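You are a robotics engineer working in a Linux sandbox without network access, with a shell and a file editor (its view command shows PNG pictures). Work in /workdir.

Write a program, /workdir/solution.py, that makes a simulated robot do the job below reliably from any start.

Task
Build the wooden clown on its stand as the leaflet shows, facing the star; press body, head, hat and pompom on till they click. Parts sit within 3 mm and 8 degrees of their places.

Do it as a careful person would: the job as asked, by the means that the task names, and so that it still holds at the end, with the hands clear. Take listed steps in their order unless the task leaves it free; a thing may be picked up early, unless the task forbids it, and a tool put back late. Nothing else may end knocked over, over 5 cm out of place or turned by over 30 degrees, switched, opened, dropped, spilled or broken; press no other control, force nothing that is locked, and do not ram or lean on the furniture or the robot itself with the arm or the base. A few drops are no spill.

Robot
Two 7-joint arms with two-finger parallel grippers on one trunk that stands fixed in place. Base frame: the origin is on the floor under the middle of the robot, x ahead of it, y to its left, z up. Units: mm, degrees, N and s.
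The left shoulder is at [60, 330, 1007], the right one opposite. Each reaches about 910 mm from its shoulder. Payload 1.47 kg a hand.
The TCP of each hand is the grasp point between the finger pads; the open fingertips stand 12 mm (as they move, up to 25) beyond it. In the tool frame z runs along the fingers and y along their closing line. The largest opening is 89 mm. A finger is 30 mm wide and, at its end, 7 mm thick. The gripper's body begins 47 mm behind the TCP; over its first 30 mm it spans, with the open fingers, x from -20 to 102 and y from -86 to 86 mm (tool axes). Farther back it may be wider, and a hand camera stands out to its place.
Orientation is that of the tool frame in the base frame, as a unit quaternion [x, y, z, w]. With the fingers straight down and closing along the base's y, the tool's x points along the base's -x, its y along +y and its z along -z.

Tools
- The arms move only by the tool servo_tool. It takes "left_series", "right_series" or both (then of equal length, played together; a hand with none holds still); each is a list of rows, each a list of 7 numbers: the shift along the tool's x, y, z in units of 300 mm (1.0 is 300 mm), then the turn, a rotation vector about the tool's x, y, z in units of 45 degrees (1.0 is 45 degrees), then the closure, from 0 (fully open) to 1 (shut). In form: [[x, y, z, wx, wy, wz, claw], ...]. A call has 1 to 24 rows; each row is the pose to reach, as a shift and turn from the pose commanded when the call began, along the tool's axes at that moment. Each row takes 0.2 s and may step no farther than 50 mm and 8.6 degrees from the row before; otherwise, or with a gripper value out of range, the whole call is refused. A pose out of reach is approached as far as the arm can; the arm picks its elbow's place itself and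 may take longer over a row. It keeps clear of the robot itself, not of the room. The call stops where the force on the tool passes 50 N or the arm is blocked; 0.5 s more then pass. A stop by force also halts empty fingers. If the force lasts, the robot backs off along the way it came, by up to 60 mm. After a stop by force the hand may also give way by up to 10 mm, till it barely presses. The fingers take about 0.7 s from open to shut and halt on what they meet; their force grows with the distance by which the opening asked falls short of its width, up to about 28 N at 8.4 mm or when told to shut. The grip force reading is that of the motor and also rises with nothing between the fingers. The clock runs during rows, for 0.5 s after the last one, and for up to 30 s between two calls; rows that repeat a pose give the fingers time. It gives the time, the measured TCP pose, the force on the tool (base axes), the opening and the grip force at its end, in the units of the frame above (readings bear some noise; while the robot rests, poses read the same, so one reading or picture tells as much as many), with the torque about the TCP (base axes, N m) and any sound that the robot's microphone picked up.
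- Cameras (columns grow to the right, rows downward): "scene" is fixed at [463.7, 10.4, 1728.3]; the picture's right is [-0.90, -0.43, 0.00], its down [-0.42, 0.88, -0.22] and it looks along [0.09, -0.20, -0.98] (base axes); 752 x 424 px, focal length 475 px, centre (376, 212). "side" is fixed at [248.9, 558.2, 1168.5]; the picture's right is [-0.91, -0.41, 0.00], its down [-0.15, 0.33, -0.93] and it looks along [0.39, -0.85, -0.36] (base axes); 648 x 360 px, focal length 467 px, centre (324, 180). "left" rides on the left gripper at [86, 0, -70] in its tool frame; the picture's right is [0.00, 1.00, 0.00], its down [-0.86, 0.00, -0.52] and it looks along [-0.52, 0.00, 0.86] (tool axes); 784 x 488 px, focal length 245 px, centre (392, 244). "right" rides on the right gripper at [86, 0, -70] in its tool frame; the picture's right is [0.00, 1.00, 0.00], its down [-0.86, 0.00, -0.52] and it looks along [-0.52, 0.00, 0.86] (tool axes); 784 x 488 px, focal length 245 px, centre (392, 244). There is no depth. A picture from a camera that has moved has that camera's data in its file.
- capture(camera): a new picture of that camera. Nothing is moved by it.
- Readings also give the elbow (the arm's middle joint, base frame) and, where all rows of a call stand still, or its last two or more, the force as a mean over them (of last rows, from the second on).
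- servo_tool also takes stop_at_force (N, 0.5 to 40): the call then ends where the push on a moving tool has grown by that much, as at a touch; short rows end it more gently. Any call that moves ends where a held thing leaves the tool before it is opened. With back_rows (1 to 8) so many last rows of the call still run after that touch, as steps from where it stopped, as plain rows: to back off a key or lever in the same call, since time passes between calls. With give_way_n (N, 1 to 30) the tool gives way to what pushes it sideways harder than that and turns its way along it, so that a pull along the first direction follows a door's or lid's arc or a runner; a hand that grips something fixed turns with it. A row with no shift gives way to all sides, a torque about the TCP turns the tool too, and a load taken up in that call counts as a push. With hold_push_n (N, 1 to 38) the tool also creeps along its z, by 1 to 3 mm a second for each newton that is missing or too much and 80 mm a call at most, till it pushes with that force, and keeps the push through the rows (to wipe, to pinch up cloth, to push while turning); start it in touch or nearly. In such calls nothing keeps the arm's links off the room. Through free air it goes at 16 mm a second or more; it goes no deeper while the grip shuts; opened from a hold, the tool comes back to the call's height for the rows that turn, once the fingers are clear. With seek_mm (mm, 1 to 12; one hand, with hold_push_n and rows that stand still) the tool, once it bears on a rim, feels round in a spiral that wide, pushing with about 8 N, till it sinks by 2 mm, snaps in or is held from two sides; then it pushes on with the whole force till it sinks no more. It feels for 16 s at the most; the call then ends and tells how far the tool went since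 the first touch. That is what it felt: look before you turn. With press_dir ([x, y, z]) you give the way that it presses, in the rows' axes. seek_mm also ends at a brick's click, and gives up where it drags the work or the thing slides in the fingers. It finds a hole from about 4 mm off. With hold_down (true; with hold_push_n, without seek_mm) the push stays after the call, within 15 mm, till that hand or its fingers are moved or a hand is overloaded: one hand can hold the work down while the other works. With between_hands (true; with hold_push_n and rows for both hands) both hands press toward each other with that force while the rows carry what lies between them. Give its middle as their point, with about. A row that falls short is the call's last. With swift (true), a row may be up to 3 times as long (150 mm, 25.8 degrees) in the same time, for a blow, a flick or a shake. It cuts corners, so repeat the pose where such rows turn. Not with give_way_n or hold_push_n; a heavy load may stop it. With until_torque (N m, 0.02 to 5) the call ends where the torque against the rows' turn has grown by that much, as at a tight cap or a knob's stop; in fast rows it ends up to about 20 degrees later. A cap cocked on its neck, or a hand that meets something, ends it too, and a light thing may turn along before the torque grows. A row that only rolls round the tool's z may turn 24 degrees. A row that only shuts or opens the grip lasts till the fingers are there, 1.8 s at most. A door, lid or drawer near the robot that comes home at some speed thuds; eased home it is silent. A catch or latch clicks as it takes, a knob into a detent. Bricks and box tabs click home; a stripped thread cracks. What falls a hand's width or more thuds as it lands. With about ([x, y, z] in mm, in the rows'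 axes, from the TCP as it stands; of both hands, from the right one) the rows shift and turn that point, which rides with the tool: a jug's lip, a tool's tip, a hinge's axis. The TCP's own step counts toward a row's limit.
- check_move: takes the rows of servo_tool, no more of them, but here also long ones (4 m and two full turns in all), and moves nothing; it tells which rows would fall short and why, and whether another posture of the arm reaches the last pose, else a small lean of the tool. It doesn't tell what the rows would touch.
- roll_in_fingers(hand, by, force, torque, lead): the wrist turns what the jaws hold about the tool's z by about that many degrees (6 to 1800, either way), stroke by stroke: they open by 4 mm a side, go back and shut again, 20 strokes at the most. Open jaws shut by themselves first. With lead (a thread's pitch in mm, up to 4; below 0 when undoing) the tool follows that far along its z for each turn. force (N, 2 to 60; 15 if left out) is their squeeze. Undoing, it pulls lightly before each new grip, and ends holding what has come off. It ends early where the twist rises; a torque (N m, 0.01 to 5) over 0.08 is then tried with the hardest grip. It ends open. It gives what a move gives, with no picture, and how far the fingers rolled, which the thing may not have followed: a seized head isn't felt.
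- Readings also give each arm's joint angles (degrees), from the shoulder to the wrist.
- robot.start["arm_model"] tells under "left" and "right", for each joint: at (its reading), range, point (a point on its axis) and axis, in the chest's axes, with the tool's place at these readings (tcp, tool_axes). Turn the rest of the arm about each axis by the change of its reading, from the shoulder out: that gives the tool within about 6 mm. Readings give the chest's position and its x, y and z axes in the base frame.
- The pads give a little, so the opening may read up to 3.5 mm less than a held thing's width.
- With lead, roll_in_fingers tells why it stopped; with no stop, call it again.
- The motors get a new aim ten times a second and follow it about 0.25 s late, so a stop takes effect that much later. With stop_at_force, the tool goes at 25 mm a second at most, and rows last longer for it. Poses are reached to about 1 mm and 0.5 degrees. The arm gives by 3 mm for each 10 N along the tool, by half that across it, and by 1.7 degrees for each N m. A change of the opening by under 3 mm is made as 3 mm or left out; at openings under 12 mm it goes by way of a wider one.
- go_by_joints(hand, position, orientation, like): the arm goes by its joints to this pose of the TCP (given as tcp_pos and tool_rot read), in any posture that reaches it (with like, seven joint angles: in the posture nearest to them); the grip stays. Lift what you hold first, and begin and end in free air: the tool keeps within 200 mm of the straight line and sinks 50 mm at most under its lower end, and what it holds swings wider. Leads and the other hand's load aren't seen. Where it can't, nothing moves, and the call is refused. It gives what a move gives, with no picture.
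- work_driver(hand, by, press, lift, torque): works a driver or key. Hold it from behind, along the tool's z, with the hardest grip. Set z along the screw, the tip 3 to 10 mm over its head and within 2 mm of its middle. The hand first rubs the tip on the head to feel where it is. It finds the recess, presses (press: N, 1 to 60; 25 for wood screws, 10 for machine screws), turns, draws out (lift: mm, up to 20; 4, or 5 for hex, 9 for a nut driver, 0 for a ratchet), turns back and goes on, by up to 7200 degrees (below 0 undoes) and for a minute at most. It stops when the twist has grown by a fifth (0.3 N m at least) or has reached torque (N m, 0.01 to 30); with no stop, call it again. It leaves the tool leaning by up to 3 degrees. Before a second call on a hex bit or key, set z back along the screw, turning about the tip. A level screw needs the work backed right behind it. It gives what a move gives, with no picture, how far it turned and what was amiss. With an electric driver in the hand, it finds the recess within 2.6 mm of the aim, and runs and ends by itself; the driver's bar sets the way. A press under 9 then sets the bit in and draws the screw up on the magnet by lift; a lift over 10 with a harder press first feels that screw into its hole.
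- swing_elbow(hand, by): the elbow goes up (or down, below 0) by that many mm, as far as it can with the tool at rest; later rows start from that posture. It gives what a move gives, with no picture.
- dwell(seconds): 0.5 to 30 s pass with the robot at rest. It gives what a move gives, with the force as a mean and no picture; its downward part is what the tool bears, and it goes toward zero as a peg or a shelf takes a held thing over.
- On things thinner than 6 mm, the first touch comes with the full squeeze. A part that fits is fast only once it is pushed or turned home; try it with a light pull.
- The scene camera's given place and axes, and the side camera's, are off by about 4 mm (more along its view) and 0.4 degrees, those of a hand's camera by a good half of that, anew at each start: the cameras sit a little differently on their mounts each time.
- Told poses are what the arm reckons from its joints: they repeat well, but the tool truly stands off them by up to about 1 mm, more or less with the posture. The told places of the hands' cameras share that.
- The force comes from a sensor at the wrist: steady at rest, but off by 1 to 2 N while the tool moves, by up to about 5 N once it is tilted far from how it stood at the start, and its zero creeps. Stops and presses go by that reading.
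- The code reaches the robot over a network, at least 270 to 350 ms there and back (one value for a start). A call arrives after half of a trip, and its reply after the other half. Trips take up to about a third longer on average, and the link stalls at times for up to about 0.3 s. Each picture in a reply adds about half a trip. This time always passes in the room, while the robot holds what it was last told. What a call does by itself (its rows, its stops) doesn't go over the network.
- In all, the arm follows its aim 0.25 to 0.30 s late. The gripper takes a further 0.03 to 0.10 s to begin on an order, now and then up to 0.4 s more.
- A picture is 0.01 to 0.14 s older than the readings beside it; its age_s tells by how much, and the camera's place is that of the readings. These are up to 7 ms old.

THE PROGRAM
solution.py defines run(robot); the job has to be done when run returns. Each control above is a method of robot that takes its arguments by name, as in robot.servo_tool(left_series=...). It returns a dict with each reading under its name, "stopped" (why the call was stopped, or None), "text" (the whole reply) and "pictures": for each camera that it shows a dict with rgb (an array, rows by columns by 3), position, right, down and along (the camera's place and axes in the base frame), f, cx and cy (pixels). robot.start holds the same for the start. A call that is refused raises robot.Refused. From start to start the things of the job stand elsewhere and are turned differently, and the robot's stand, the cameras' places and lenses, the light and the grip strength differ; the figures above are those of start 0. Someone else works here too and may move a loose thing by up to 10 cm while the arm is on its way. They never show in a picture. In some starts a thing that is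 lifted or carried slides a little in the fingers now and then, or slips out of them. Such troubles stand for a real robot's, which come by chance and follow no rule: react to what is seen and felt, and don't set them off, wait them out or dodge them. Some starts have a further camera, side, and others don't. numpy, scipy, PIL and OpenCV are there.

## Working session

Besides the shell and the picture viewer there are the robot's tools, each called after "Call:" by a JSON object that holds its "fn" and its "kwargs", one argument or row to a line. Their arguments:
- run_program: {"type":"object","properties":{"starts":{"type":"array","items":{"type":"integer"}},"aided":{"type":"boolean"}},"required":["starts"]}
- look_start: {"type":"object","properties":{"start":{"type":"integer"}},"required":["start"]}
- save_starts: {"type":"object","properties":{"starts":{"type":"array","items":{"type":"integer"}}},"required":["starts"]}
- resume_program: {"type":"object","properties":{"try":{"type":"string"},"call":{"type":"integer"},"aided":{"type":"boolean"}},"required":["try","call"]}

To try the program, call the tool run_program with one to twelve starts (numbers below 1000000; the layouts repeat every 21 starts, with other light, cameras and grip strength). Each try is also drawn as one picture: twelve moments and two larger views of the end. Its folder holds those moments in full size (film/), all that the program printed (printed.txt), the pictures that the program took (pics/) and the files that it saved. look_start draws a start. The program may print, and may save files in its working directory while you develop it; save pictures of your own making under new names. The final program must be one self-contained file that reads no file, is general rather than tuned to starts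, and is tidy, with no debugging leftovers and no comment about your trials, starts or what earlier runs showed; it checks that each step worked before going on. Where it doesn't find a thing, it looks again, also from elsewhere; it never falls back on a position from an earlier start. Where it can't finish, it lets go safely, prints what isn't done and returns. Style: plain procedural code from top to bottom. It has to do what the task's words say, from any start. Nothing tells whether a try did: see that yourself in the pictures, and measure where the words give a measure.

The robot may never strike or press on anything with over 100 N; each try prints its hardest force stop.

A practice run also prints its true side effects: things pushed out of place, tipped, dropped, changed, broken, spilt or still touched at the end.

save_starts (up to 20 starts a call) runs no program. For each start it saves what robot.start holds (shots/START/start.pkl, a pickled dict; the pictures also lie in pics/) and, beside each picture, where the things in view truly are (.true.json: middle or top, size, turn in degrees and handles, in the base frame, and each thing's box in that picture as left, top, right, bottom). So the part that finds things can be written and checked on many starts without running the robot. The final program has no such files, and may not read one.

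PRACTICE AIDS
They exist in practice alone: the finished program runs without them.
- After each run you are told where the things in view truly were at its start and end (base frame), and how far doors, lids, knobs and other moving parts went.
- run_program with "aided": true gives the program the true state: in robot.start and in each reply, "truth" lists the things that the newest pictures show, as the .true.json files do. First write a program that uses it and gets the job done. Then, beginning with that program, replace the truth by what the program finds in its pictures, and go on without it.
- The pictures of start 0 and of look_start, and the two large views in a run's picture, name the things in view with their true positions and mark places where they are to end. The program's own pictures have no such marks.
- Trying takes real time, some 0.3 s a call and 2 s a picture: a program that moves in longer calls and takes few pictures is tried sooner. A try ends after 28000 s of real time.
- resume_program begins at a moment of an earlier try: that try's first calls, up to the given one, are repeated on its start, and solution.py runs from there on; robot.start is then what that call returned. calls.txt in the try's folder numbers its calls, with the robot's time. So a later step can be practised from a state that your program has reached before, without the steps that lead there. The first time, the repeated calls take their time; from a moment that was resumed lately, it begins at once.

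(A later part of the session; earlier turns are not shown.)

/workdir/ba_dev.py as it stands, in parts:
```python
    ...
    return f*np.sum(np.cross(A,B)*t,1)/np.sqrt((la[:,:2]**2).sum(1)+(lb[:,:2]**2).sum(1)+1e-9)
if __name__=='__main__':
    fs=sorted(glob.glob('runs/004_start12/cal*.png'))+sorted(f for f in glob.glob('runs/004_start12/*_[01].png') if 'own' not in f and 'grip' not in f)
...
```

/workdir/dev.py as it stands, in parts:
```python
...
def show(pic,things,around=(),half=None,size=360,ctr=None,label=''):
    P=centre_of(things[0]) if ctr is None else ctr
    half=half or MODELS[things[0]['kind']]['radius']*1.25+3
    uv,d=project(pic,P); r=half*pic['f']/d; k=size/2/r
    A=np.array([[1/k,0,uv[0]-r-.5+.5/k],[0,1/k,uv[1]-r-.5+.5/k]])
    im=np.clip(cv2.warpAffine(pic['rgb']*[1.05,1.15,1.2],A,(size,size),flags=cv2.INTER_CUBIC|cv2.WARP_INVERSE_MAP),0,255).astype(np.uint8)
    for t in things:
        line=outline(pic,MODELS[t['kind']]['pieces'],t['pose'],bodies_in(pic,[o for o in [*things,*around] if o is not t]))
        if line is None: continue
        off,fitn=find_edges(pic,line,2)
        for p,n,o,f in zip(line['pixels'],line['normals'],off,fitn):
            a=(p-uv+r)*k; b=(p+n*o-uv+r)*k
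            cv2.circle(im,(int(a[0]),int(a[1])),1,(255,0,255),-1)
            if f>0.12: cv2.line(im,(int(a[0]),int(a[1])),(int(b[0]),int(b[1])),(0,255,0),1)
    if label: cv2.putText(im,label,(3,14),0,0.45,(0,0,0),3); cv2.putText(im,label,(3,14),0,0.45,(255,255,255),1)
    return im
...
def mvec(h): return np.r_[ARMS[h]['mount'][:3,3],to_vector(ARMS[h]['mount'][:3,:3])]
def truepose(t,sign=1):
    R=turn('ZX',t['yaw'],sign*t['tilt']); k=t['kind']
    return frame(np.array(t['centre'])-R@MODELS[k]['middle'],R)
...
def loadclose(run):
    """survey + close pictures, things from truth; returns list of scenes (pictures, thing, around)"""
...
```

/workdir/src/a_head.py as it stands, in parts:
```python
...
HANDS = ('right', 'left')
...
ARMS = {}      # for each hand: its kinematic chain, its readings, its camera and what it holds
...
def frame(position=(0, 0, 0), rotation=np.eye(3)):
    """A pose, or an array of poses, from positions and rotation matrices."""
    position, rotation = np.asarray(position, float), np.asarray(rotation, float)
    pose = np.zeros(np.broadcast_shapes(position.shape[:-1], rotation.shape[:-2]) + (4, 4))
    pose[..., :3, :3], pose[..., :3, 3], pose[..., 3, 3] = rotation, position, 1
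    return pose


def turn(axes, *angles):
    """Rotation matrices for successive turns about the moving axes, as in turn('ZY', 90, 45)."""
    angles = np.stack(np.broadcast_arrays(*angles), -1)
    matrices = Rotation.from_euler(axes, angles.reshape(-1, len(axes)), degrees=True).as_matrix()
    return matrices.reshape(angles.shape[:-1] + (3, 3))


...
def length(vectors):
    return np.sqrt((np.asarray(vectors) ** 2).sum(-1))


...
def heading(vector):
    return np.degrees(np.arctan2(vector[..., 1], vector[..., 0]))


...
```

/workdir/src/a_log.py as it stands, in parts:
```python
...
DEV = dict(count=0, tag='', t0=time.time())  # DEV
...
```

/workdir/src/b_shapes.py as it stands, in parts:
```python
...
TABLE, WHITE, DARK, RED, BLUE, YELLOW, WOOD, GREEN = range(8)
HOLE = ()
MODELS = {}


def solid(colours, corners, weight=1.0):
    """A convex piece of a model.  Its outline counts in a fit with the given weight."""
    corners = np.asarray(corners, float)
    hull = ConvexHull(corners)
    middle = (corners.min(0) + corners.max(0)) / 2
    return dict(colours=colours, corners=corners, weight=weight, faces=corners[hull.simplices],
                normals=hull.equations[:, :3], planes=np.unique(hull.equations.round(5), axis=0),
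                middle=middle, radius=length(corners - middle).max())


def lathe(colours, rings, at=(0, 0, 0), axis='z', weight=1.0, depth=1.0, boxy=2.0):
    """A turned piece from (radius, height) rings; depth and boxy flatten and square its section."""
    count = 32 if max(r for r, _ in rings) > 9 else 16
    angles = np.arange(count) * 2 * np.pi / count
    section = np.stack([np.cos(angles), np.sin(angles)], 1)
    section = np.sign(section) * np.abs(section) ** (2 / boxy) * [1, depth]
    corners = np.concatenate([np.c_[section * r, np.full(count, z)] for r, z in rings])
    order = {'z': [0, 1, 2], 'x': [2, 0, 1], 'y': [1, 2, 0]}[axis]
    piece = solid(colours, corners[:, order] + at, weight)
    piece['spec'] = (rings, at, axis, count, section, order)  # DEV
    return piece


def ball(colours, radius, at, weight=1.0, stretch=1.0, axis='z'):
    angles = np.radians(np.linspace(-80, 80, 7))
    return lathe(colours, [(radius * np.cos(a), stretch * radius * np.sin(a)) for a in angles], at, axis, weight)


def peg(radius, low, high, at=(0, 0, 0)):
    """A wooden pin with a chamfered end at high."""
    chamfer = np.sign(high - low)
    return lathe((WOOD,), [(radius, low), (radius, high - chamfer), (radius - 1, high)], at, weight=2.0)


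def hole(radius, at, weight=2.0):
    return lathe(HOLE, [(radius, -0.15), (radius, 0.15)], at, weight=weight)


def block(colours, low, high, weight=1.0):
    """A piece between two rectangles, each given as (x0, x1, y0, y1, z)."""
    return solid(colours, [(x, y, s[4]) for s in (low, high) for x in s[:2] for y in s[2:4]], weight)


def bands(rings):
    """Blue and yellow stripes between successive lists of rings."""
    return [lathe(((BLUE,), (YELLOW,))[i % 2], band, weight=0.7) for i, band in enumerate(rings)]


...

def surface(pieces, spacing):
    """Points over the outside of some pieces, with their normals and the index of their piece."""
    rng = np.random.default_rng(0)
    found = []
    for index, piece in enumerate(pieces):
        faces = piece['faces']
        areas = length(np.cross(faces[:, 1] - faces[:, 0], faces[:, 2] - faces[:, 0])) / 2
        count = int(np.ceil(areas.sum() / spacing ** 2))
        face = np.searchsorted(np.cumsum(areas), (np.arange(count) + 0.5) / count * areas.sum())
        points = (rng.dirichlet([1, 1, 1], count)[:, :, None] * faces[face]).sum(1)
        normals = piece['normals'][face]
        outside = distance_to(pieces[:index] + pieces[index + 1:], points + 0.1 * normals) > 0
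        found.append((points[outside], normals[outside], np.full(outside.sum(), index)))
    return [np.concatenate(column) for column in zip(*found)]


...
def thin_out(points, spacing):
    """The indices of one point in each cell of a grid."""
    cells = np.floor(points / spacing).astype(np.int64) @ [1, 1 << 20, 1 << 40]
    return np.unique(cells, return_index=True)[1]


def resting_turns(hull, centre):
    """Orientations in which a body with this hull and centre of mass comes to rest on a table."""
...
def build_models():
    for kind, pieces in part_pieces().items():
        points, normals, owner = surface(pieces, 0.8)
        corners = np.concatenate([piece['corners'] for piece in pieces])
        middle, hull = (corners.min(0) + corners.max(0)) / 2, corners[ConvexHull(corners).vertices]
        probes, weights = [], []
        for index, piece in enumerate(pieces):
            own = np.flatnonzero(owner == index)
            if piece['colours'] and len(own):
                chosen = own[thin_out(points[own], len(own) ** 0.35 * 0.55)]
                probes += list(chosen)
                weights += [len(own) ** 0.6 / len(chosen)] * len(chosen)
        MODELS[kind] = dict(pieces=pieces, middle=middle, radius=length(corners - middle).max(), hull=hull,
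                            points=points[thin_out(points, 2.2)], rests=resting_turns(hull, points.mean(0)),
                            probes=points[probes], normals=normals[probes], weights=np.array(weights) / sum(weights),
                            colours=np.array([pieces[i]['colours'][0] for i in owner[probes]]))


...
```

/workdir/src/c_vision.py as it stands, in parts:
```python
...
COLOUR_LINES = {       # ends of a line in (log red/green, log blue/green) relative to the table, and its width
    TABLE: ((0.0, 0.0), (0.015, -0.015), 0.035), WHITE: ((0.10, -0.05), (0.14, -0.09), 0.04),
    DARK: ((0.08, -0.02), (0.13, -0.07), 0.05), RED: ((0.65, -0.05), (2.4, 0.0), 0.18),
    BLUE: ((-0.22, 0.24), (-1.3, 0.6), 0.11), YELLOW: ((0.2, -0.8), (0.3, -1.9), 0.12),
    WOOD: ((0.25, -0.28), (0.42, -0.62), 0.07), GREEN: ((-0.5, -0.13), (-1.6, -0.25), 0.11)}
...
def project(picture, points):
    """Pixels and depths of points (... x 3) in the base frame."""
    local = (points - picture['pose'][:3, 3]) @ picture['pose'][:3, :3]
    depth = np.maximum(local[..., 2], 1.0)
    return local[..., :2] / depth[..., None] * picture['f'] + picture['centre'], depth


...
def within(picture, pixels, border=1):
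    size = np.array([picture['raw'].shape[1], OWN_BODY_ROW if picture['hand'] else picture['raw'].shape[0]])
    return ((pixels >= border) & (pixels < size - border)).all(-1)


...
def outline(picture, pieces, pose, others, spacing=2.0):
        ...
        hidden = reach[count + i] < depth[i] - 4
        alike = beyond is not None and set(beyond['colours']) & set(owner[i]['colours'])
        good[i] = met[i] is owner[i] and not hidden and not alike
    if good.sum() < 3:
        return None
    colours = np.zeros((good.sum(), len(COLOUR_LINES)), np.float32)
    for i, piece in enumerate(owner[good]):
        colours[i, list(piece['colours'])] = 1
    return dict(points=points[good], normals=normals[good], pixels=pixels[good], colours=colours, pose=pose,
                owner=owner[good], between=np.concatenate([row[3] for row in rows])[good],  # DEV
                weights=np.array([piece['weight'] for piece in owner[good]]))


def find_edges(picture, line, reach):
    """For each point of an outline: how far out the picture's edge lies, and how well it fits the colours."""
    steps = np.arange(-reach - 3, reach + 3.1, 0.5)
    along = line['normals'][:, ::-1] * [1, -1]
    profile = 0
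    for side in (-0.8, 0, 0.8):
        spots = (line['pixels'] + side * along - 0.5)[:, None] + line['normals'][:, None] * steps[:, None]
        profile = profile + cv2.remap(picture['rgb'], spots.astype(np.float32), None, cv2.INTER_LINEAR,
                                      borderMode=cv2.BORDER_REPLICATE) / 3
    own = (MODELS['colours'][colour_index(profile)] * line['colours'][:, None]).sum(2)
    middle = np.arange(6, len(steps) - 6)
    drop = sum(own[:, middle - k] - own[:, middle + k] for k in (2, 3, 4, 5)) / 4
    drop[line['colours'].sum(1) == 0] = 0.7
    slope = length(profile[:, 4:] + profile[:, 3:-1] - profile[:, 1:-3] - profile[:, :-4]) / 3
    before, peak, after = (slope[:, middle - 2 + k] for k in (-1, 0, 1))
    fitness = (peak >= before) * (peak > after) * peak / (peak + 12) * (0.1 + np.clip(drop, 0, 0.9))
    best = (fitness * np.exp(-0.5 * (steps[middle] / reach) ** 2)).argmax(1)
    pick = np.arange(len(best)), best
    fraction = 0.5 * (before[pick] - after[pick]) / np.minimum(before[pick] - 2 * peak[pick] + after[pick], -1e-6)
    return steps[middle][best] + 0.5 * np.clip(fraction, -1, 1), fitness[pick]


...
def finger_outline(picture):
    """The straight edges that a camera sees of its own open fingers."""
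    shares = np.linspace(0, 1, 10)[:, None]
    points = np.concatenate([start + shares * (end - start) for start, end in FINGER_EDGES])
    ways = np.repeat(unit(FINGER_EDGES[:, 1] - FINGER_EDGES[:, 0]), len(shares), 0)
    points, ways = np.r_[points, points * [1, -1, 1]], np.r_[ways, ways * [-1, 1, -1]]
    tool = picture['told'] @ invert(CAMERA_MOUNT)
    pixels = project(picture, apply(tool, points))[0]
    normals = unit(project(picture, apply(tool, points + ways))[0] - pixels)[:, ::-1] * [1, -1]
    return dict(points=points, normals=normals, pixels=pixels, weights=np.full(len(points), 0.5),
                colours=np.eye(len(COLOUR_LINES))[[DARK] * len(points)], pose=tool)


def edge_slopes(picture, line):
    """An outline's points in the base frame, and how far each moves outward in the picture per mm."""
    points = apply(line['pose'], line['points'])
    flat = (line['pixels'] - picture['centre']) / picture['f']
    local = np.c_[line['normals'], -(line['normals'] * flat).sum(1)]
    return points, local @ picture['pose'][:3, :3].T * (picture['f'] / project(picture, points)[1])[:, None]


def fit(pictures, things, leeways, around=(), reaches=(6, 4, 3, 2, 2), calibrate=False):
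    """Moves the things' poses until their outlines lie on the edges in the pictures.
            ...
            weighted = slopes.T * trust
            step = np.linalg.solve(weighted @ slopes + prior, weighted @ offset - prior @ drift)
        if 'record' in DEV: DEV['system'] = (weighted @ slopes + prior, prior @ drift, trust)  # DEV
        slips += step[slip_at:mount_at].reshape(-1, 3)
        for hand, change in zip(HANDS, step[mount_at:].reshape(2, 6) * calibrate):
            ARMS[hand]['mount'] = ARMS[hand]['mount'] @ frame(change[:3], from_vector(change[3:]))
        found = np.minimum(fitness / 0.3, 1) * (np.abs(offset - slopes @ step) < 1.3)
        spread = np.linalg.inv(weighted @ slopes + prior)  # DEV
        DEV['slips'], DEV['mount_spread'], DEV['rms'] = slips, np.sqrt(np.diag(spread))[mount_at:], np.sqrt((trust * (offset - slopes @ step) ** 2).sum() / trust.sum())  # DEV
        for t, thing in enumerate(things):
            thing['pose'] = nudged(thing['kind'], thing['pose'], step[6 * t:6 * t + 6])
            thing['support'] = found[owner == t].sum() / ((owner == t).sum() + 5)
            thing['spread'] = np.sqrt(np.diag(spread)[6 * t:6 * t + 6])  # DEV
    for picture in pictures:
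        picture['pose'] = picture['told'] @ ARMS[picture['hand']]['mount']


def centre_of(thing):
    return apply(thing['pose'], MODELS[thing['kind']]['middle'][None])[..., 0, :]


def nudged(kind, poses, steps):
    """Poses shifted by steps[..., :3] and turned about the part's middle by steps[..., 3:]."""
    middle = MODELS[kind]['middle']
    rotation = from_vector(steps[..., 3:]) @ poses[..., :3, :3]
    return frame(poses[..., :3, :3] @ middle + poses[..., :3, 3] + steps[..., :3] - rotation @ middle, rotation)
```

View /tmp/b.png

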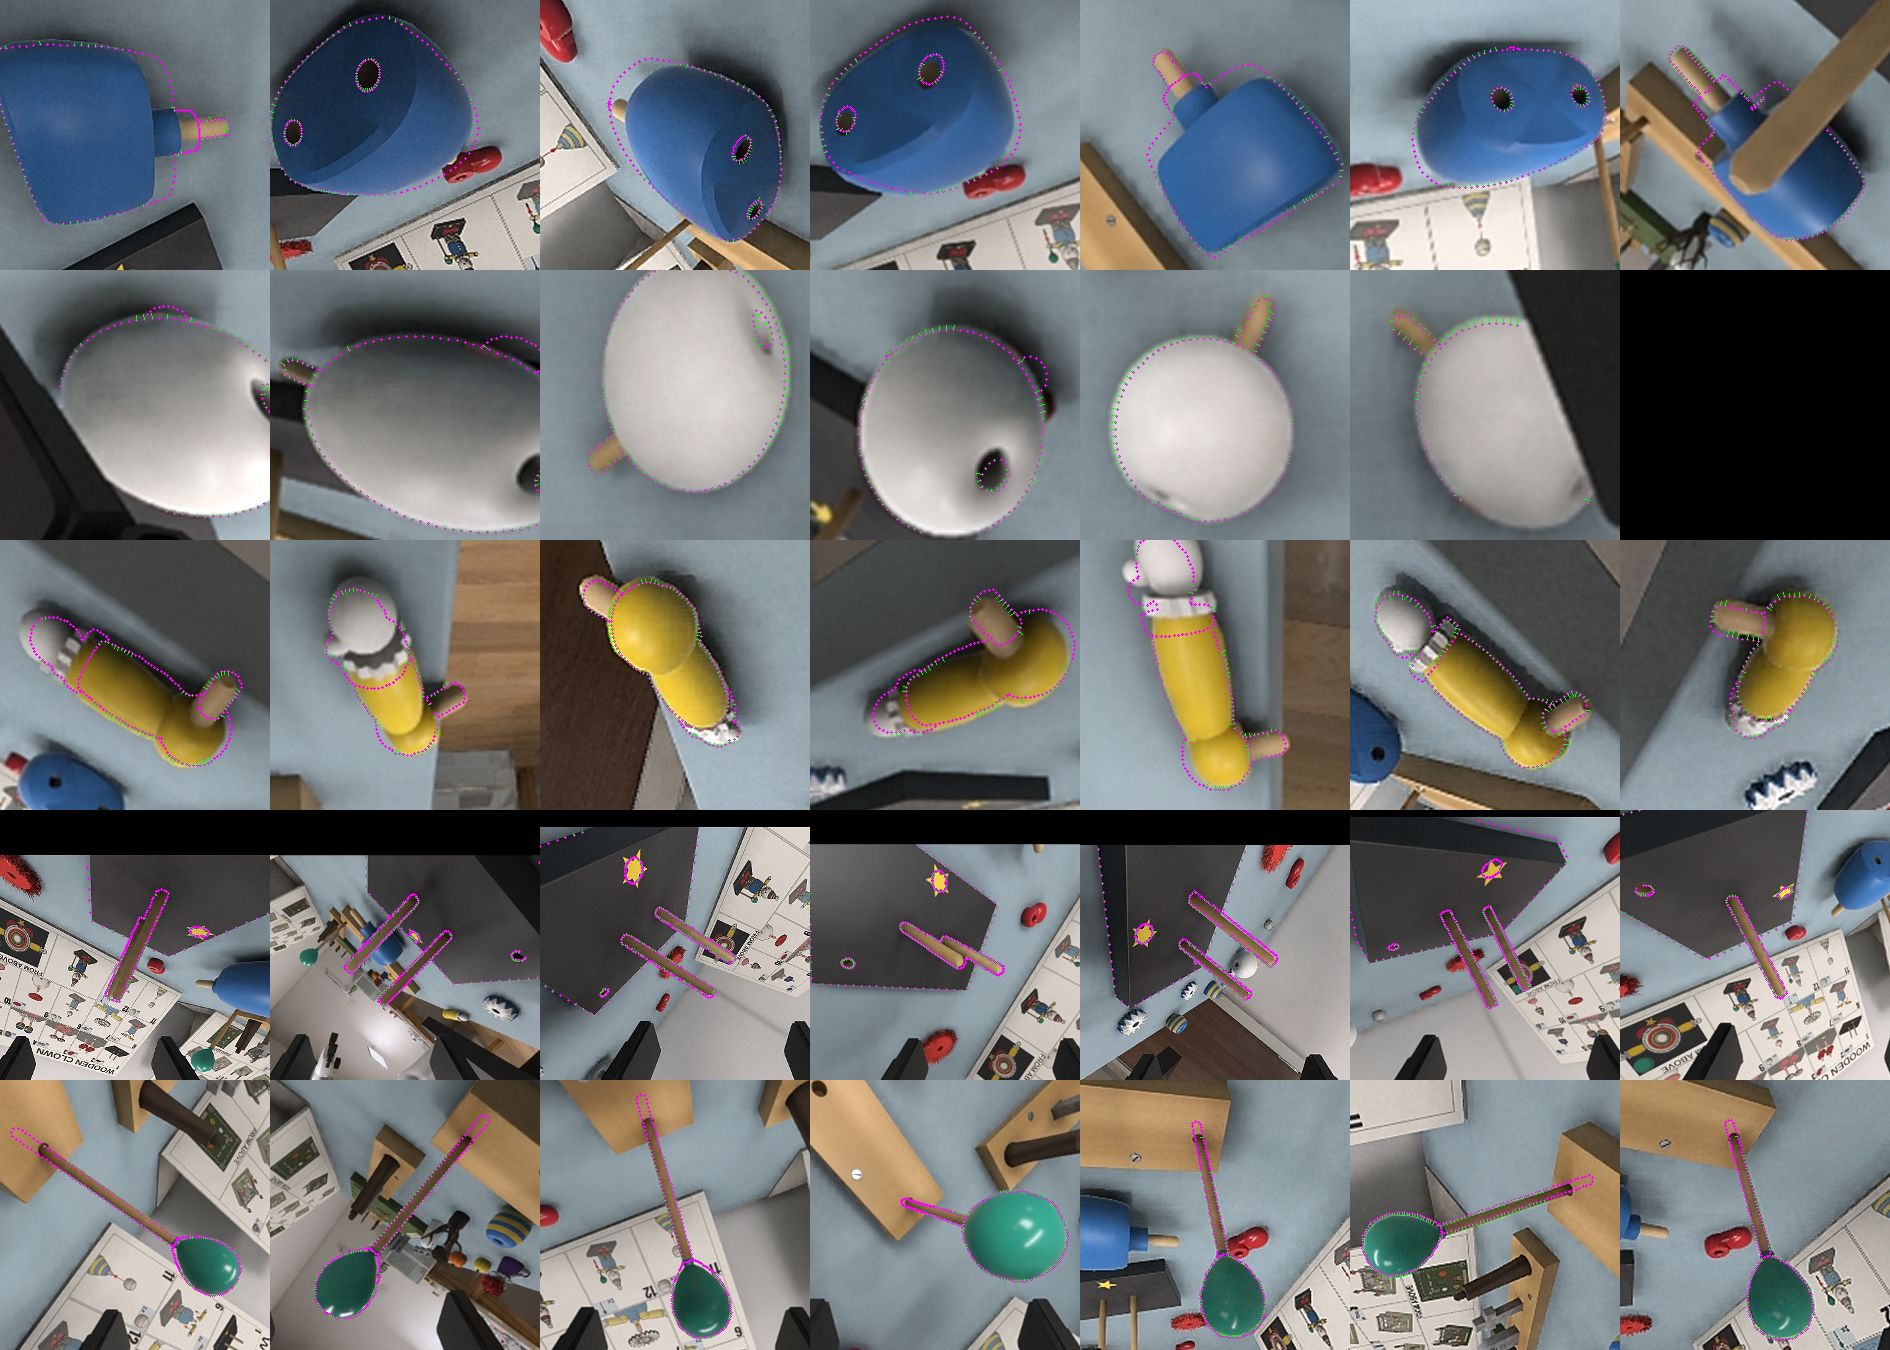

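View /tmp/a.png

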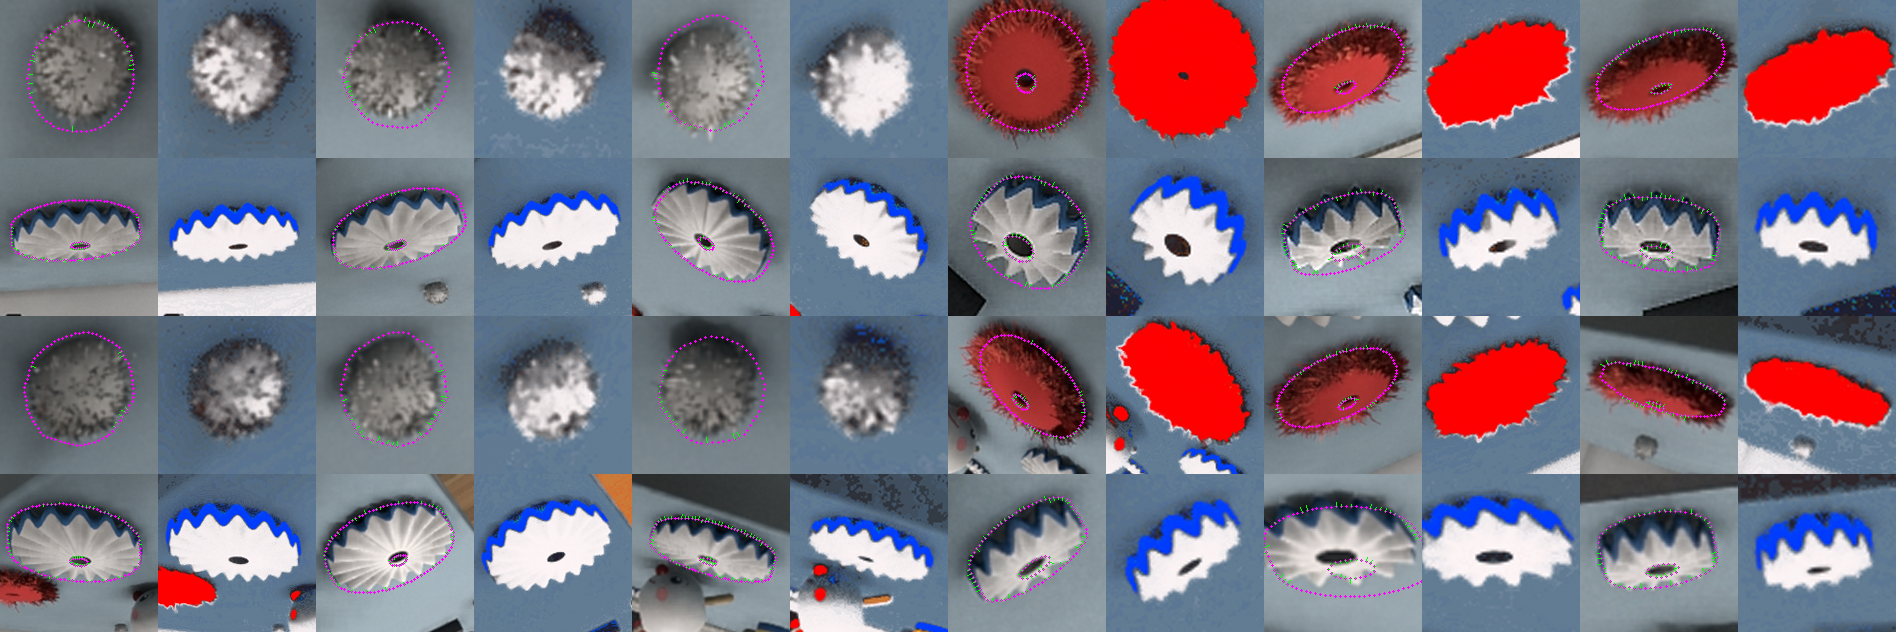

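```bash
cd /workdir; python3 - <<'EOF'
s=open('src/b_shapes.py').read()
s=s.replace('''def solid(colours, corners, weight=1.0):
    """A convex piece of a model.  Its outline counts in a fit with the given weight."""''','''def solid(colours, corners, weight=1.0, rough=0.25):
    """A convex piece of a model.  Its outline, true to about rough mm, counts in a fit with some weight."""''')
s=s.replace("corners=corners, weight=weight, faces","corners=corners, weight=weight, rough=rough, faces")
s=s.replace("weight=1.0, depth=1.0, boxy=2.0):","weight=1.0, rough=0.25, depth=1.0, boxy=2.0):")
s=s.replace("""    piece = solid(colours, corners[:, order] + at, weight)
    piece['spec'] = (rings, at, axis, count, section, order)  # DEV
    return piece
""","""    return solid(colours, corners[:, order] + at, weight, rough)
""")
s=s.replace("count = 32 if max(r for r, _ in rings) > 9 else 16","count = 32 if colours and WOOD not in colours else 16")
s=s.replace("def ball(colours, radius, at, weight=1.0, stretch=1.0, axis='z'):","def ball(colours, radius, at, stretch=1.0, **looks):")
s=s.replace("for a in angles], at, axis, weight)","for a in angles], at, **looks)")
a=s.index("def bands(rings)"); b=s.index("def surface")
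s=s[:a]+'''def bands(rings, cuts):
    """Blue and yellow stripes that meet at some of the rings."""
    return [lathe(((BLUE,), (YELLOW,))[i % 2], rings[low:high + 1], weight=0.7)
            for i, (low, high) in enumerate(zip(cuts, cuts[1:]))]


#SHAPES


'''+s[b:]
s=s.replace('''        points, normals, owner = surface(pieces, 0.8)
        corners = np.concatenate([piece['corners'] for piece in pieces])
''','''        points, normals, owner = surface(pieces, 0.8)
        core = [piece for piece in pieces if piece['colours'] and piece['rough'] < 0.5]
        core += [lathe((WHITE,), CORES[kind])] if kind in CORES else []
        corners, skin = np.concatenate([piece['corners'] for piece in core]), surface(core, 0.8)[0]
''')
s=s.replace("points=points[thin_out(points, 2.2)], rests=resting_turns(hull, points.mean(0)),","core=core, points=skin[thin_out(skin, 2.2)], rests=resting_turns(hull, skin.mean(0)),")
s=s.replace("MODELS = {}\n","""MODELS = {}
CORES = dict(frill=[(12.9, 0), (12.9, 8)], ruff=[(26.5, 0), (26.5, 8)], hair=[(22, 0), (22, 8)],
             pompom=[(6.5, 0), (8.5, 3), (8.5, 11), (3, 16)])     # what is firm in the pleated and the fuzzy parts
""")
a=s.index('#SHAPES')
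open('src/b_shapes.py','w').write(s[:a].rstrip()+'\n')
open('src/b_shapes3.py','w').write(s[a+8:].lstrip())
s=open('src/c_vision.py').read()
s=s.replace('''    return dict(points=points[good], normals=normals[good], pixels=pixels[good], colours=colours, pose=pose,''','''    rough = np.array([piece['rough'] for piece in owner[good]])
    return dict(points=points[good], normals=normals[good], pixels=pixels[good], colours=colours, pose=pose,
                fuzzy=rough > 0.5, coarse=np.hypot(1, rough * picture['f'] / depth[good]),''')
a=s.index('def find_edges'); b=s.index("    own = (MODELS")
s=s[:a]+'''def find_edges(picture, line, reach):
    """For each point of an outline: how many coarse pixels out the picture's edge lies, and how well it fits."""
    steps = np.arange(-reach - 3, reach + 3.1, 0.5)
    outward = line['normals'] * line['coarse'][:, None]
    profile = 0
    for side in (-0.8, 0, 0.8):
        spots = (line['pixels'] + side * outward[:, ::-1] * [1, -1] - 0.5)[:, None] + outward[:, None] * steps[:, None]
        profile = profile + cv2.remap(picture['rgb'], spots.astype(np.float32), None, cv2.INTER_LINEAR,
                                      borderMode=cv2.BORDER_REPLICATE) / 3
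'''+s[b:]
s=s.replace("""    slope = length(profile[:, 4:]""","""    profile[line['fuzzy']] = 25 * own[line['fuzzy'], :, None]
    slope = length(profile[:, 4:]""")
s=s.replace("colours=np.eye(len(COLOUR_LINES))[[DARK] * len(points)], pose=tool)","colours=np.eye(len(COLOUR_LINES))[[DARK] * len(points)], pose=tool,\n                fuzzy=np.zeros(len(points), bool), coarse=np.ones(len(points)))")
s=s.replace("""    return points, local @ picture['pose'][:3, :3].T * (picture['f'] / project(picture, points)[1])[:, None]""","""    scale = picture['f'] / project(picture, points)[1] / line['coarse']
    return points, local @ picture['pose'][:3, :3].T * scale[:, None]""")
open('src/c_vision.py','w').write(s)
s=open('dev.py').read()
s=s.replace("for p,n,o,f in zip(line['pixels'],line['normals'],off,fitn):","for p,n,o,f in zip(line['pixels'],line['normals'],off*line['coarse'],fitn):")
open('dev.py','w').write(s)
EOF
cat > shapes.tpl <<'EOF'
def part_pieces():
    """Every part has its origin where it is seated, z up and its front towards -y."""
    return dict(
        stand=[block((DARK,), (-~sx:56, ~sx, -~sy:42, ~sy, 0), (-~sx, ~sx, -~sy, ~sy, ~sz:14), 0.5),
               peg(~pr:3.1, ~sz, ~ph:74, (-~px:15, 0, 0)), peg(~pr, ~sz, ~ph, (~px, 0, 0)),
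               lathe((YELLOW,), [(~st:5, ~sz), (~st, ~sz + 0.3)], (0, -~33, 0), rough=1.2),
               hole(~2.8, (~42, ~28, ~sz), 0.5)],
        rack=[block((WOOD,), (-~rx:100, ~rx, -~ry:20, ~ry, 0), (-~rx, ~rx, -~ry, ~ry, ~16))],
        shoe=[lathe((RED,), [(~9.5, 0), (~10.4, 3), (~10.3, 9), (~9.3, ~sh:13)]),
              lathe((RED,), [(~9, 0), (~11, 3), (~11.3, 6), (~10, 9), (~7, 11.5), (3, ~12.7)],
                    (0, -~19.5, 0), depth=~1.0%),
              block((RED,), (-~sb:9, ~sb, -19, 0, 0), (-~sb, ~sb, -19, 0, ~6)),
              hole(~shr:3.5, (0, 0, ~sh)), hole(~shr, (0, 0, 0))],
        frill=[lathe((WHITE, BLUE), [(4, 0), (~fr:12, ~fl:1.2), (~fr, 8 - ~fl), (4, 8)], rough=1.0),
               hole(~fh:3.5, (0, 0, ~8), 4.0), hole(~fh, (0, 0, 0), 4.0)],
        bead=bands([(~8.5, 0), (~10.8, ~3.4), (~12.3, ~6.9), (~12.8, ~10.3), (~12.8, ~13.7), (~12.3, ~17.1),
                    (~10.8, ~20.6), (~8.5, ~bh:24)], range(8)) + [hole(~br:3.5, (0, 0, z)) for z in (0, ~bh)],
        body=[lathe((BLUE,), [(~25, 0), (~27.5, 3), (~28.5, 10), (~28.3, 18), (~27, 29), (~25, 39), (~23, ~bt:42)],
                    depth=~0.66%, boxy=~2.6%%),
              lathe((BLUE,), [(~8, ~bt), (~7.5, ~bn:52)]), peg(~3.1, ~bn, ~76)]
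        + [ball((YELLOW,), 3.6, (0, y, z), rough=0.7) for y, z in ((-19.5, 11), (-19, 22), (-17.5, 33))]
        + [hole(~3.5, (x, 0, 0)) for x in (-~bx:15, ~bx)] + [hole(~2.9, (x, 0, ~bt)) for x in (-~ba:20.5, ~ba)],
        arm=[ball((YELLOW,), ~8, (0, 0, 8)),
             lathe((YELLOW,), [(~5.5, 5), (~6.6, 12), (~6.8, 20), (~5.8, ~ac:30)], (0, 0, 8), 'x'),
             lathe((WHITE,), [(~ar:7, ~ac), (~ar, ~33)], (0, 0, 8), 'x', rough=0.45),
             ball((WHITE,), ~5.2, (~39, 0, 8), ~1.2%, axis='x'), ball((WHITE,), ~2.3, (~37, 0, ~13.5)),
             peg(~2.7, 1, -~9)],
        ruff=[lathe((WHITE, BLUE), [(4, 0), (~rr:25.5, ~rl:1.5), (~rr, 8 - ~rl), (4, 8)], rough=1.0),
              hole(~rh:3.5, (0, 0, ~8), 4.0), hole(~rh, (0, 0, 0), 4.0)],
        head=[lathe((WHITE,), [(~9, 0), (~14, 3), (~18.5, 7.5), (~21.5, 13), (~22.8, 18), (~23, 22), (~22.5, 26),
                               (~20.8, 31), (~17.5, 36), (~12.5, 40.5), (~8, ~ht:43)]),
              ball((RED,), ~4.8, (0, -~24, ~20), weight=2.0), peg(~2.7, ~ht, ~60), hole(~3.6, (0, 0, 0))],
        hair=[lathe((RED,), [(~22, 0), (~26, 2), (~25.5, 5), (~20, 7.5), (4, 7.9)], rough=1.2),
              hole(~hh:3.1, (0, 0, ~8), 5.0), hole(~hh, (0, 0, 0), 5.0)],
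        hat=bands([(~13.5, 0), (~14.2, 3), (~13.8, ~7.5), (~12.3, ~12), (~10, ~16.5), (~7.6, ~21), (~5.2, ~hz:26)],
                  (0, 2, 3, 4, 5, 6)) + [peg(~2.1, ~hz, ~33), hole(3.1, (0, 0, 0))],
        pompom=[lathe((WHITE, DARK), [(~5.5, 0), (~8.3, 3), (~9.3, 7.5), (~8.5, 12), (~6, 15), (2, ~17)], rough=0.6),
                hole(2.5, (0, 0, 0))],
        balloon=[lathe((GREEN,), [(~3, ~lb:81), (~8, 86), (~11.8, 93), (~13.2, 100), (~12.3, 107), (~8.5, 112.5), (3, 115)]),
                 peg(~2.1, ~lb, 0)])
EOF
cat > shapefit.py <<'EOF'
import re,pickle,os,sys
import numpy as np
TPL=open('/workdir/shapes.tpl').read()
PAT=re.compile(r'~(?:([a-z]+)(?::([\d.]+))?|([\d.]+))(%*)')
NAMES,INIT,SIG,KINDOF=[],[],[],[]
for i,m in enumerate(PAT.finditer(TPL)):
    name=m.group(1) or 'p%d'%i
    if name not in NAMES:
        NAMES.append(name); INIT.append(float(m.group(2) or m.group(3))); SIG.append([1.0,0.05,0.3][len(m.group(4))])
        KINDOF.append(re.findall(r'\n        (\w+)=',TPL[:m.start()])[-1])
INIT=np.array(INIT); SIG=np.array(SIG)
def source(vals,nd=6):
    c=iter(range(9999))
    def sub(m):
        i=next(c); j=NAMES.index(m.group(1) or 'p%d'%i)
        return '%g'%round(vals[j],nd+(len(m.group(4))==1))
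    return PAT.sub(sub,TPL)
def write(vals): open('/workdir/src/b_shapes2.py','w').write(source(vals,1))
VF='/workdir/shapevals.pkl'
VALS=INIT.copy()
if os.path.exists(VF):
    old=pickle.load(open(VF,'rb'))
    if len(old)==len(VALS): VALS=old
if __name__=='__main__':
  write(VALS)
  if len(sys.argv)>1:
    exec(open('/workdir/dev.py').read())
    PLACE_DOUBT=0.6
    def pieces_for(vals,kind):
        src=source(vals); body=re.search(r'\n        %s=(.*?)(,\n        \w+=|\)\n$)'%kind,src,re.S).group(1)
        return eval('('+body+')')
    data=[]
    for run in ('009_start0','009_start7'):
        ps,things=loadclose(run)
        fn=f'/workdir/runs/{run}/mounts.pkl'
        M=pickle.load(open(fn,'rb')) if os.path.exists(fn) else {h:ARMS[h]['mount'] for h in HANDS}
        y=[t for t in things if t['kind']=='balloon'][0]['truth']['centre'][1]
        things.append(dict(kind='rack',pose=frame((640,y,740)),truth=dict(tilt=0),pics=[p for p in ps if within(p,project(p,np.array([640,y,750.]))[0],10) and project(p,np.array([640,y,750.]))[1]<230][::2]))
        data.append((M,things))
    for kind in sys.argv[1].split(','):
        idx=[i for i,k in enumerate(KINDOF) if k==kind]
        for it,reach in enumerate((5,4,3,2,2,2)):
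            base=pieces_for(VALS,kind); MODELS[kind]['pieces']=base
            D=[]
            for i in idx:
                v=VALS.copy(); v[i]+=0.01*SIG[i]
                D.append([(b['corners']-a['corners'])/(0.01*SIG[i]) for a,b in zip(base,pieces_for(v,kind))])
            D=[np.stack([d[k] for d in D],-1) for k in range(len(base))]
            A=np.diag(SIG[idx]**-2.0); b=-A@(VALS-INIT)[idx]; sup=[]
            for M,things in data:
                for h in HANDS: ARMS[h]['mount']=M[h]
                for t in things:
                    if t['kind']!=kind or len(t['pics'])<3 or (kind=='head' and t['truth']['tilt']!=116): continue
                    around=[o for o in things if o is not t and not (o['kind']=='head' and o['truth']['tilt']!=116)]
                    lee=(np.eye(3),(2,2,1),(3,3,3)) if t['truth']['tilt'] else (np.eye(3),(2,2,.05),(.05,.05,3))
                    pics=[p for p in t['pics'] if project(p,centre_of(t))[1]>55][:14]
                    if it==0 and t['truth']['tilt']:
                        c=[dict(kind=kind,pose=truepose(dict(t['truth'],kind=kind),sg)) for sg in ((1,-1) if kind!='body' else (1,))]
                        if kind=='balloon': c=[dict(kind=kind,pose=nudged(kind,truepose(dict(t['truth'],tilt=0)),np.r_[0,0,0,5*np.cos(a),5*np.sin(a),0])) for a in np.arange(4)*np.pi/2]
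                        for x in c: fit(pics,[x],[lee],around,(6,4,3))
                        t['pose']=max(c,key=lambda x:x['support'])['pose']
                    if not t['truth']['tilt']: t['pose']=frame(np.r_[t['pose'][:2,3],740],turn('Z',heading(t['pose'][:3,0])))
                    DEV['record']=[]
                    fit(pics,[t],[lee],around,(reach+1,reach+.01,reach))
                    rec=[r for r in DEV['record'] if r[0]==reach]; H,pd,w=DEV['system']
                    Js=[]
                    for _,view,th,line,push,blk in rec:
                        own=[next(k for k,pc in enumerate(base) if pc is o) for o in line['owner']]
                        dP=np.array([D[k][int(a)]*(1-s)+D[k][int(c)]*s for k,(a,c,s) in zip(own,line['between'])])
                        Js.append(np.einsum('ni,nij->nj',push@line['pose'][:3,:3],dP))
                    Js=np.concatenate(Js); Jx=np.concatenate([r[5][0] for r in rec]); r0=np.concatenate([r[5][1] for r in rec])
                    C=(Js.T*w)@Jx; Hi=np.linalg.inv(H)
                    A+=(Js.T*w)@Js-C@Hi@C.T; b+=(Js.T*w)@r0-C@Hi@((Jx.T*w)@r0-pd); sup.append(round(float(t['support']),2))
            VALS[idx]+=np.linalg.solve(A,b)*1.2
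        MODELS[kind]['pieces']=pieces_for(VALS,kind)
        print(kind,sup,'weak:',[(float(round(VALS[i],1)),float(round(s,1))) for i,s in zip(idx,np.sqrt(np.diag(np.linalg.inv(A)))) if s>0.35*SIG[i]])
        pickle.dump(VALS,open(VF,'wb'))
    write(VALS)
EOF
python3 shapefit.py; time python3 shapefit.py stand,rack,shoe,frill,bead,body,arm,ruff,head,hair,hat,pompom,balloon; tail -n +4 src/b_shapes2.py
```

```text
stand [0.94, 0.93] weak: []
rack [0.86, 0.8] weak: [(99.6, 0.5)]
shoe [0.98, 0.97, 0.95, 0.95] weak: []
frill [0.89, 0.93, 0.83, 0.89] weak: []
bead [0.87, 0.87, 0.8, 0.86] weak: []
body [0.96, 0.91] weak: []
arm [0.8, 0.85, 0.8, 0.86] weak: [(1.3, 0.0)]
ruff [0.88, 0.86] weak: [(3.5, 1.0), (8.0, 1.0)]
head [0.86, 0.76] weak: [(8.0, 1.0), (40.6, 0.4)]
hair [0.81, 0.87] weak: []
hat [0.94, 0.92] weak: []
pompom [0.73, 0.77] weak: []
balloon [0.94, 0.95] weak: []
        stand=[block((DARK,), (-55.5, 55.5, -41.6, 41.6, 0), (-55.5, 55.5, -41.6, 41.6, 13.6), 0.5),
               peg(3, 13.6, 72.6, (-14.9, 0, 0)), peg(3, 13.6, 72.6, (14.9, 0, 0)),
               lathe((YELLOW,), [(5.5, 13.6), (5.5, 13.6 + 0.3)], (0, -32.5, 0), rough=1.2),
               hole(2.6, (41.8, 27.9, 13.6), 0.5)],
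        rack=[block((WOOD,), (-99.6, 99.6, -21.7, 21.7, 0), (-99.6, 99.6, -21.7, 21.7, 15.6))],
        shoe=[lathe((RED,), [(9.8, 0), (10.1, 3), (10.2, 9), (9.1, 12.1)]),
              lathe((RED,), [(9.1, 0), (10.8, 3), (11.2, 6), (10.1, 9), (6, 11.5), (3, 12.2)],
                    (0, -18.9, 0), depth=1),
              block((RED,), (-8.6, 8.6, -19, 0, 0), (-8.6, 8.6, -19, 0, 8.5)),
              hole(3.3, (0, 0, 12.1)), hole(3.3, (0, 0, 0))],
        frill=[lathe((WHITE, BLUE), [(4, 0), (13, 1.4), (13, 8 - 1.4), (4, 8)], rough=1.0),
               hole(3.2, (0, 0, 8), 4.0), hole(3.2, (0, 0, 0), 4.0)],
        bead=bands([(9.4, 0), (10.8, 2.6), (12.2, 6.3), (12.7, 9.5), (12.7, 13.1), (12.3, 16.3),
                    (11, 20), (9.2, 22.9)], range(8)) + [hole(3.2, (0, 0, z)) for z in (0, 22.9)],
        body=[lathe((BLUE,), [(23.5, 0), (27.6, 3), (29, 10), (29.3, 18), (28.4, 29), (25.7, 39), (24.3, 39.8)],
                    depth=0.65, boxy=2.6),
              lathe((BLUE,), [(8.4, 39.8), (8.4, 52.7)]), peg(3.9, 52.7, 74.7)]
        + [ball((YELLOW,), 3.6, (0, y, z), rough=0.7) for y, z in ((-19.5, 11), (-19, 22), (-17.5, 33))]
        + [hole(3.4, (x, 0, 0)) for x in (-15, 15)] + [hole(3.1, (x, 0, 39.8)) for x in (-18.9, 18.9)],
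        arm=[ball((YELLOW,), 7.8, (0, 0, 8)),
             lathe((YELLOW,), [(5.2, 5), (6.4, 12), (7.2, 20), (5.9, 30)], (0, 0, 8), 'x'),
             lathe((WHITE,), [(6.7, 30), (6.7, 32.6)], (0, 0, 8), 'x', rough=0.45),
             ball((WHITE,), 5.4, (38.9, 0, 8), 1.27, axis='x'), ball((WHITE,), 2.1, (37, 0, 14.4)),
             peg(3, 1, -9.1)],
        ruff=[lathe((WHITE, BLUE), [(4, 0), (26.4, 1.2), (26.4, 8 - 1.2), (4, 8)], rough=1.0),
              hole(3.5, (0, 0, 8), 4.0), hole(3.5, (0, 0, 0), 4.0)],
        head=[lathe((WHITE,), [(12, 0), (16, 3), (19.8, 7.5), (22.3, 13), (23.2, 18), (23.2, 22), (22.5, 26),
                               (20.5, 31), (16.9, 36), (11.2, 40.5), (8, 40.6)]),
              ball((RED,), 4.5, (0, -24.3, 17), weight=2.0), peg(2.9, 40.6, 58.8), hole(4.6, (0, 0, 0))],
        hair=[lathe((RED,), [(24.7, 0), (26.3, 2), (26.7, 5), (23.9, 7.5), (4, 7.9)], rough=1.2),
              hole(3.1, (0, 0, 8.1), 5.0), hole(3.1, (0, 0, 0), 5.0)],
        hat=bands([(14.5, 0), (14.5, 3), (14.4, 7.5), (12.2, 12.3), (10.1, 16.6), (7.8, 21.2), (5.6, 25.7)],
                  (0, 2, 3, 4, 5, 6)) + [peg(2.4, 25.7, 32), hole(3.1, (0, 0, 0))],
        pompom=[lathe((WHITE, DARK), [(6.5, 0), (8.6, 3), (9.3, 7.5), (8.3, 12), (5.5, 15), (2, 16.7)], rough=0.6),
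                hole(2.5, (0, 0, 0))],
        balloon=[lathe((GREEN,), [(2.1, 81.1), (7.3, 86), (11.4, 93), (13.4, 100), (12.3, 107), (8.7, 112.5), (3, 115)]),
                 peg(2.4, 81.1, 0)])
real	0m59.186s
user	1m41.374s
sys	0m1.234s
```

```bash
cd /workdir; cat > calfit.py <<'EOF'
exec(open('/workdir/dev.py').read())
PLACE_DOUBT=0.5
_fo=finger_outline
res=[]
for run in ('009_start0','009_start7'):
    finger_outline=_fo
    ps,things=loadclose(run)
    m0={h:mvec(h) for h in HANDS}
    use=[t for t in things if t['kind'] in ('stand','bead','hat','shoe','body')]
    around=[t for t in things if all(t is not u for u in use)]
    finger_outline=lambda p: None
    lee=[(np.eye(3),(2,2,2),(3,3,3) if t['truth']['tilt'] else (.1,.1,3)) for t in use]
    fit(ps,use,lee,around,(5,3,2,2),calibrate=True)
    for h in HANDS: print(run,h,'fingers',m0[h],'things',mvec(h),'diff',mvec(h)-m0[h])
    print('spread',DEV['mount_spread'],'rms',DEV['rms'])
    for h in HANDS:
        S=DEV['slips'][[p['hand']==h for p in ps]]; print(h,'slips mean',S.mean(0),'std',S.std(0))
    print('pos err',np.array([centre_of(t)-t['truth']['centre'] for t in use]).T)
    pickle.dump({h:ARMS[h]['mount'] for h in HANDS},open(f'/workdir/runs/{run}/mounts.pkl','wb'))
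    for h in HANDS:
        O=[];W=[]
        for p in ps:
            if p['hand']==h:
                L=_fo(p); o,f=find_edges(p,L,4); O.append(np.where(f>0.3,o,np.nan))
        o=np.nanmedian(O,0).reshape(2,4,10); print('finger offsets',np.nanmean(o[...,:4],2).ravel(),np.nanmean(o[...,6:],2).ravel()); res.append((o,edge_slopes(p if p['hand']==h else [q for q in ps if q['hand']==h][0],_fo([q for q in ps if q['hand']==h][0]))))
pickle.dump([r[0] for r in res],open('/tmp/fing.pkl','wb'))
EOF
time python3 calfit.py 2>&1 | grep -v Warn
```

```text
009_start0 right fingers [-1.55 -0.25  2.12  0.03 -0.01 -0.01] things [-1.76 -0.09  1.13 -0.19  0.1  -0.06] diff [-0.21  0.16 -0.99 -0.22  0.11 -0.05]
009_start0 left fingers [-0.11 -2.6   4.53  0.06 -0.03 -0.09] things [-0.29 -1.79  3.56  0.08 -0.02 -0.07] diff [-0.18  0.81 -0.97  0.02  0.01  0.02]
spread [0.08 0.12 0.1  0.01 0.01 0.01 0.12 0.14 0.13 0.02 0.01 0.01] rms 0.287344464084864
right slips mean [-0.03  0.51 -0.13] std [0.31 0.28 0.42]
left slips mean [ 0.06 -1.08  0.28] std [0.19 0.29 0.28]
pos err [[-0.22  0.14 -0.13  0.3   0.23  0.03  0.44]
 [-0.35 -0.38 -0.41 -0.3  -0.83 -1.22 -0.56]
 [-0.29 -0.53 -0.19 -0.24  0.18 -0.33  0.5 ]]
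finger offsets [-0.39 -1.22 -1.97  0.26  0.14 -0.67 -2.11  0.03] [-0.32 -1.22 -1.96  0.07  0.13 -0.67 -2.11 -0.22]
finger offsets [ 0.6   0.15 -2.56 -0.54 -0.29 -0.82 -2.56  0.24] [ 0.69  0.12 -2.59 -0.87 -0.26 -0.83 -2.55 -0.01]
009_start7 right fingers [ 1.26 -1.37 -1.96  0.03  0.04  0.1 ] things [ 0.92 -0.21 -3.23 -0.05  0.22  0.06] diff [-0.34  1.16 -1.27 -0.07  0.18 -0.04]
009_start7 left fingers [-1.23  0.3   1.95  0.03 -0.06 -0.07] things [-1.06  0.93  1.24  0.1   0.03 -0.06] diff [ 0.17  0.63 -0.71  0.08  0.09  0.01]
spread [0.1  0.12 0.11 0.01 0.01 0.01 0.11 0.14 0.12 0.01 0.01 0.01] rms 0.2892200965041901
right slips mean [-0.23  0.13 -0.02] std [0.24 0.33 0.32]
left slips mean [ 0.38 -0.22  0.03] std [0.3  0.36 0.24]
pos err [[ 0.07  0.87  0.77  0.07  0.42  0.71 -0.08]
 [-0.9  -0.26 -1.16 -0.95 -0.39 -0.2  -0.62]
 [-0.48 -0.42 -0.31 -0.4   0.15 -0.41  0.31]]
finger offsets [-0.78 -0.64 -3.71 -0.52 -0.47 -0.22 -3.63 -0.83] [-0.74 -0.66 -3.59 -0.77 -0.6  -0.25 -3.71 -0.96]
finger offsets [-0.18 -1.54 -1.71  0.57  0.99  0.07 -1.62 -0.69] [-0.11 -1.38 -1.69  0.37  1.14 -0.08 -1.62 -0.99]
real	0m29.878s
user	0m39.688s
sys	0m2.479s
```

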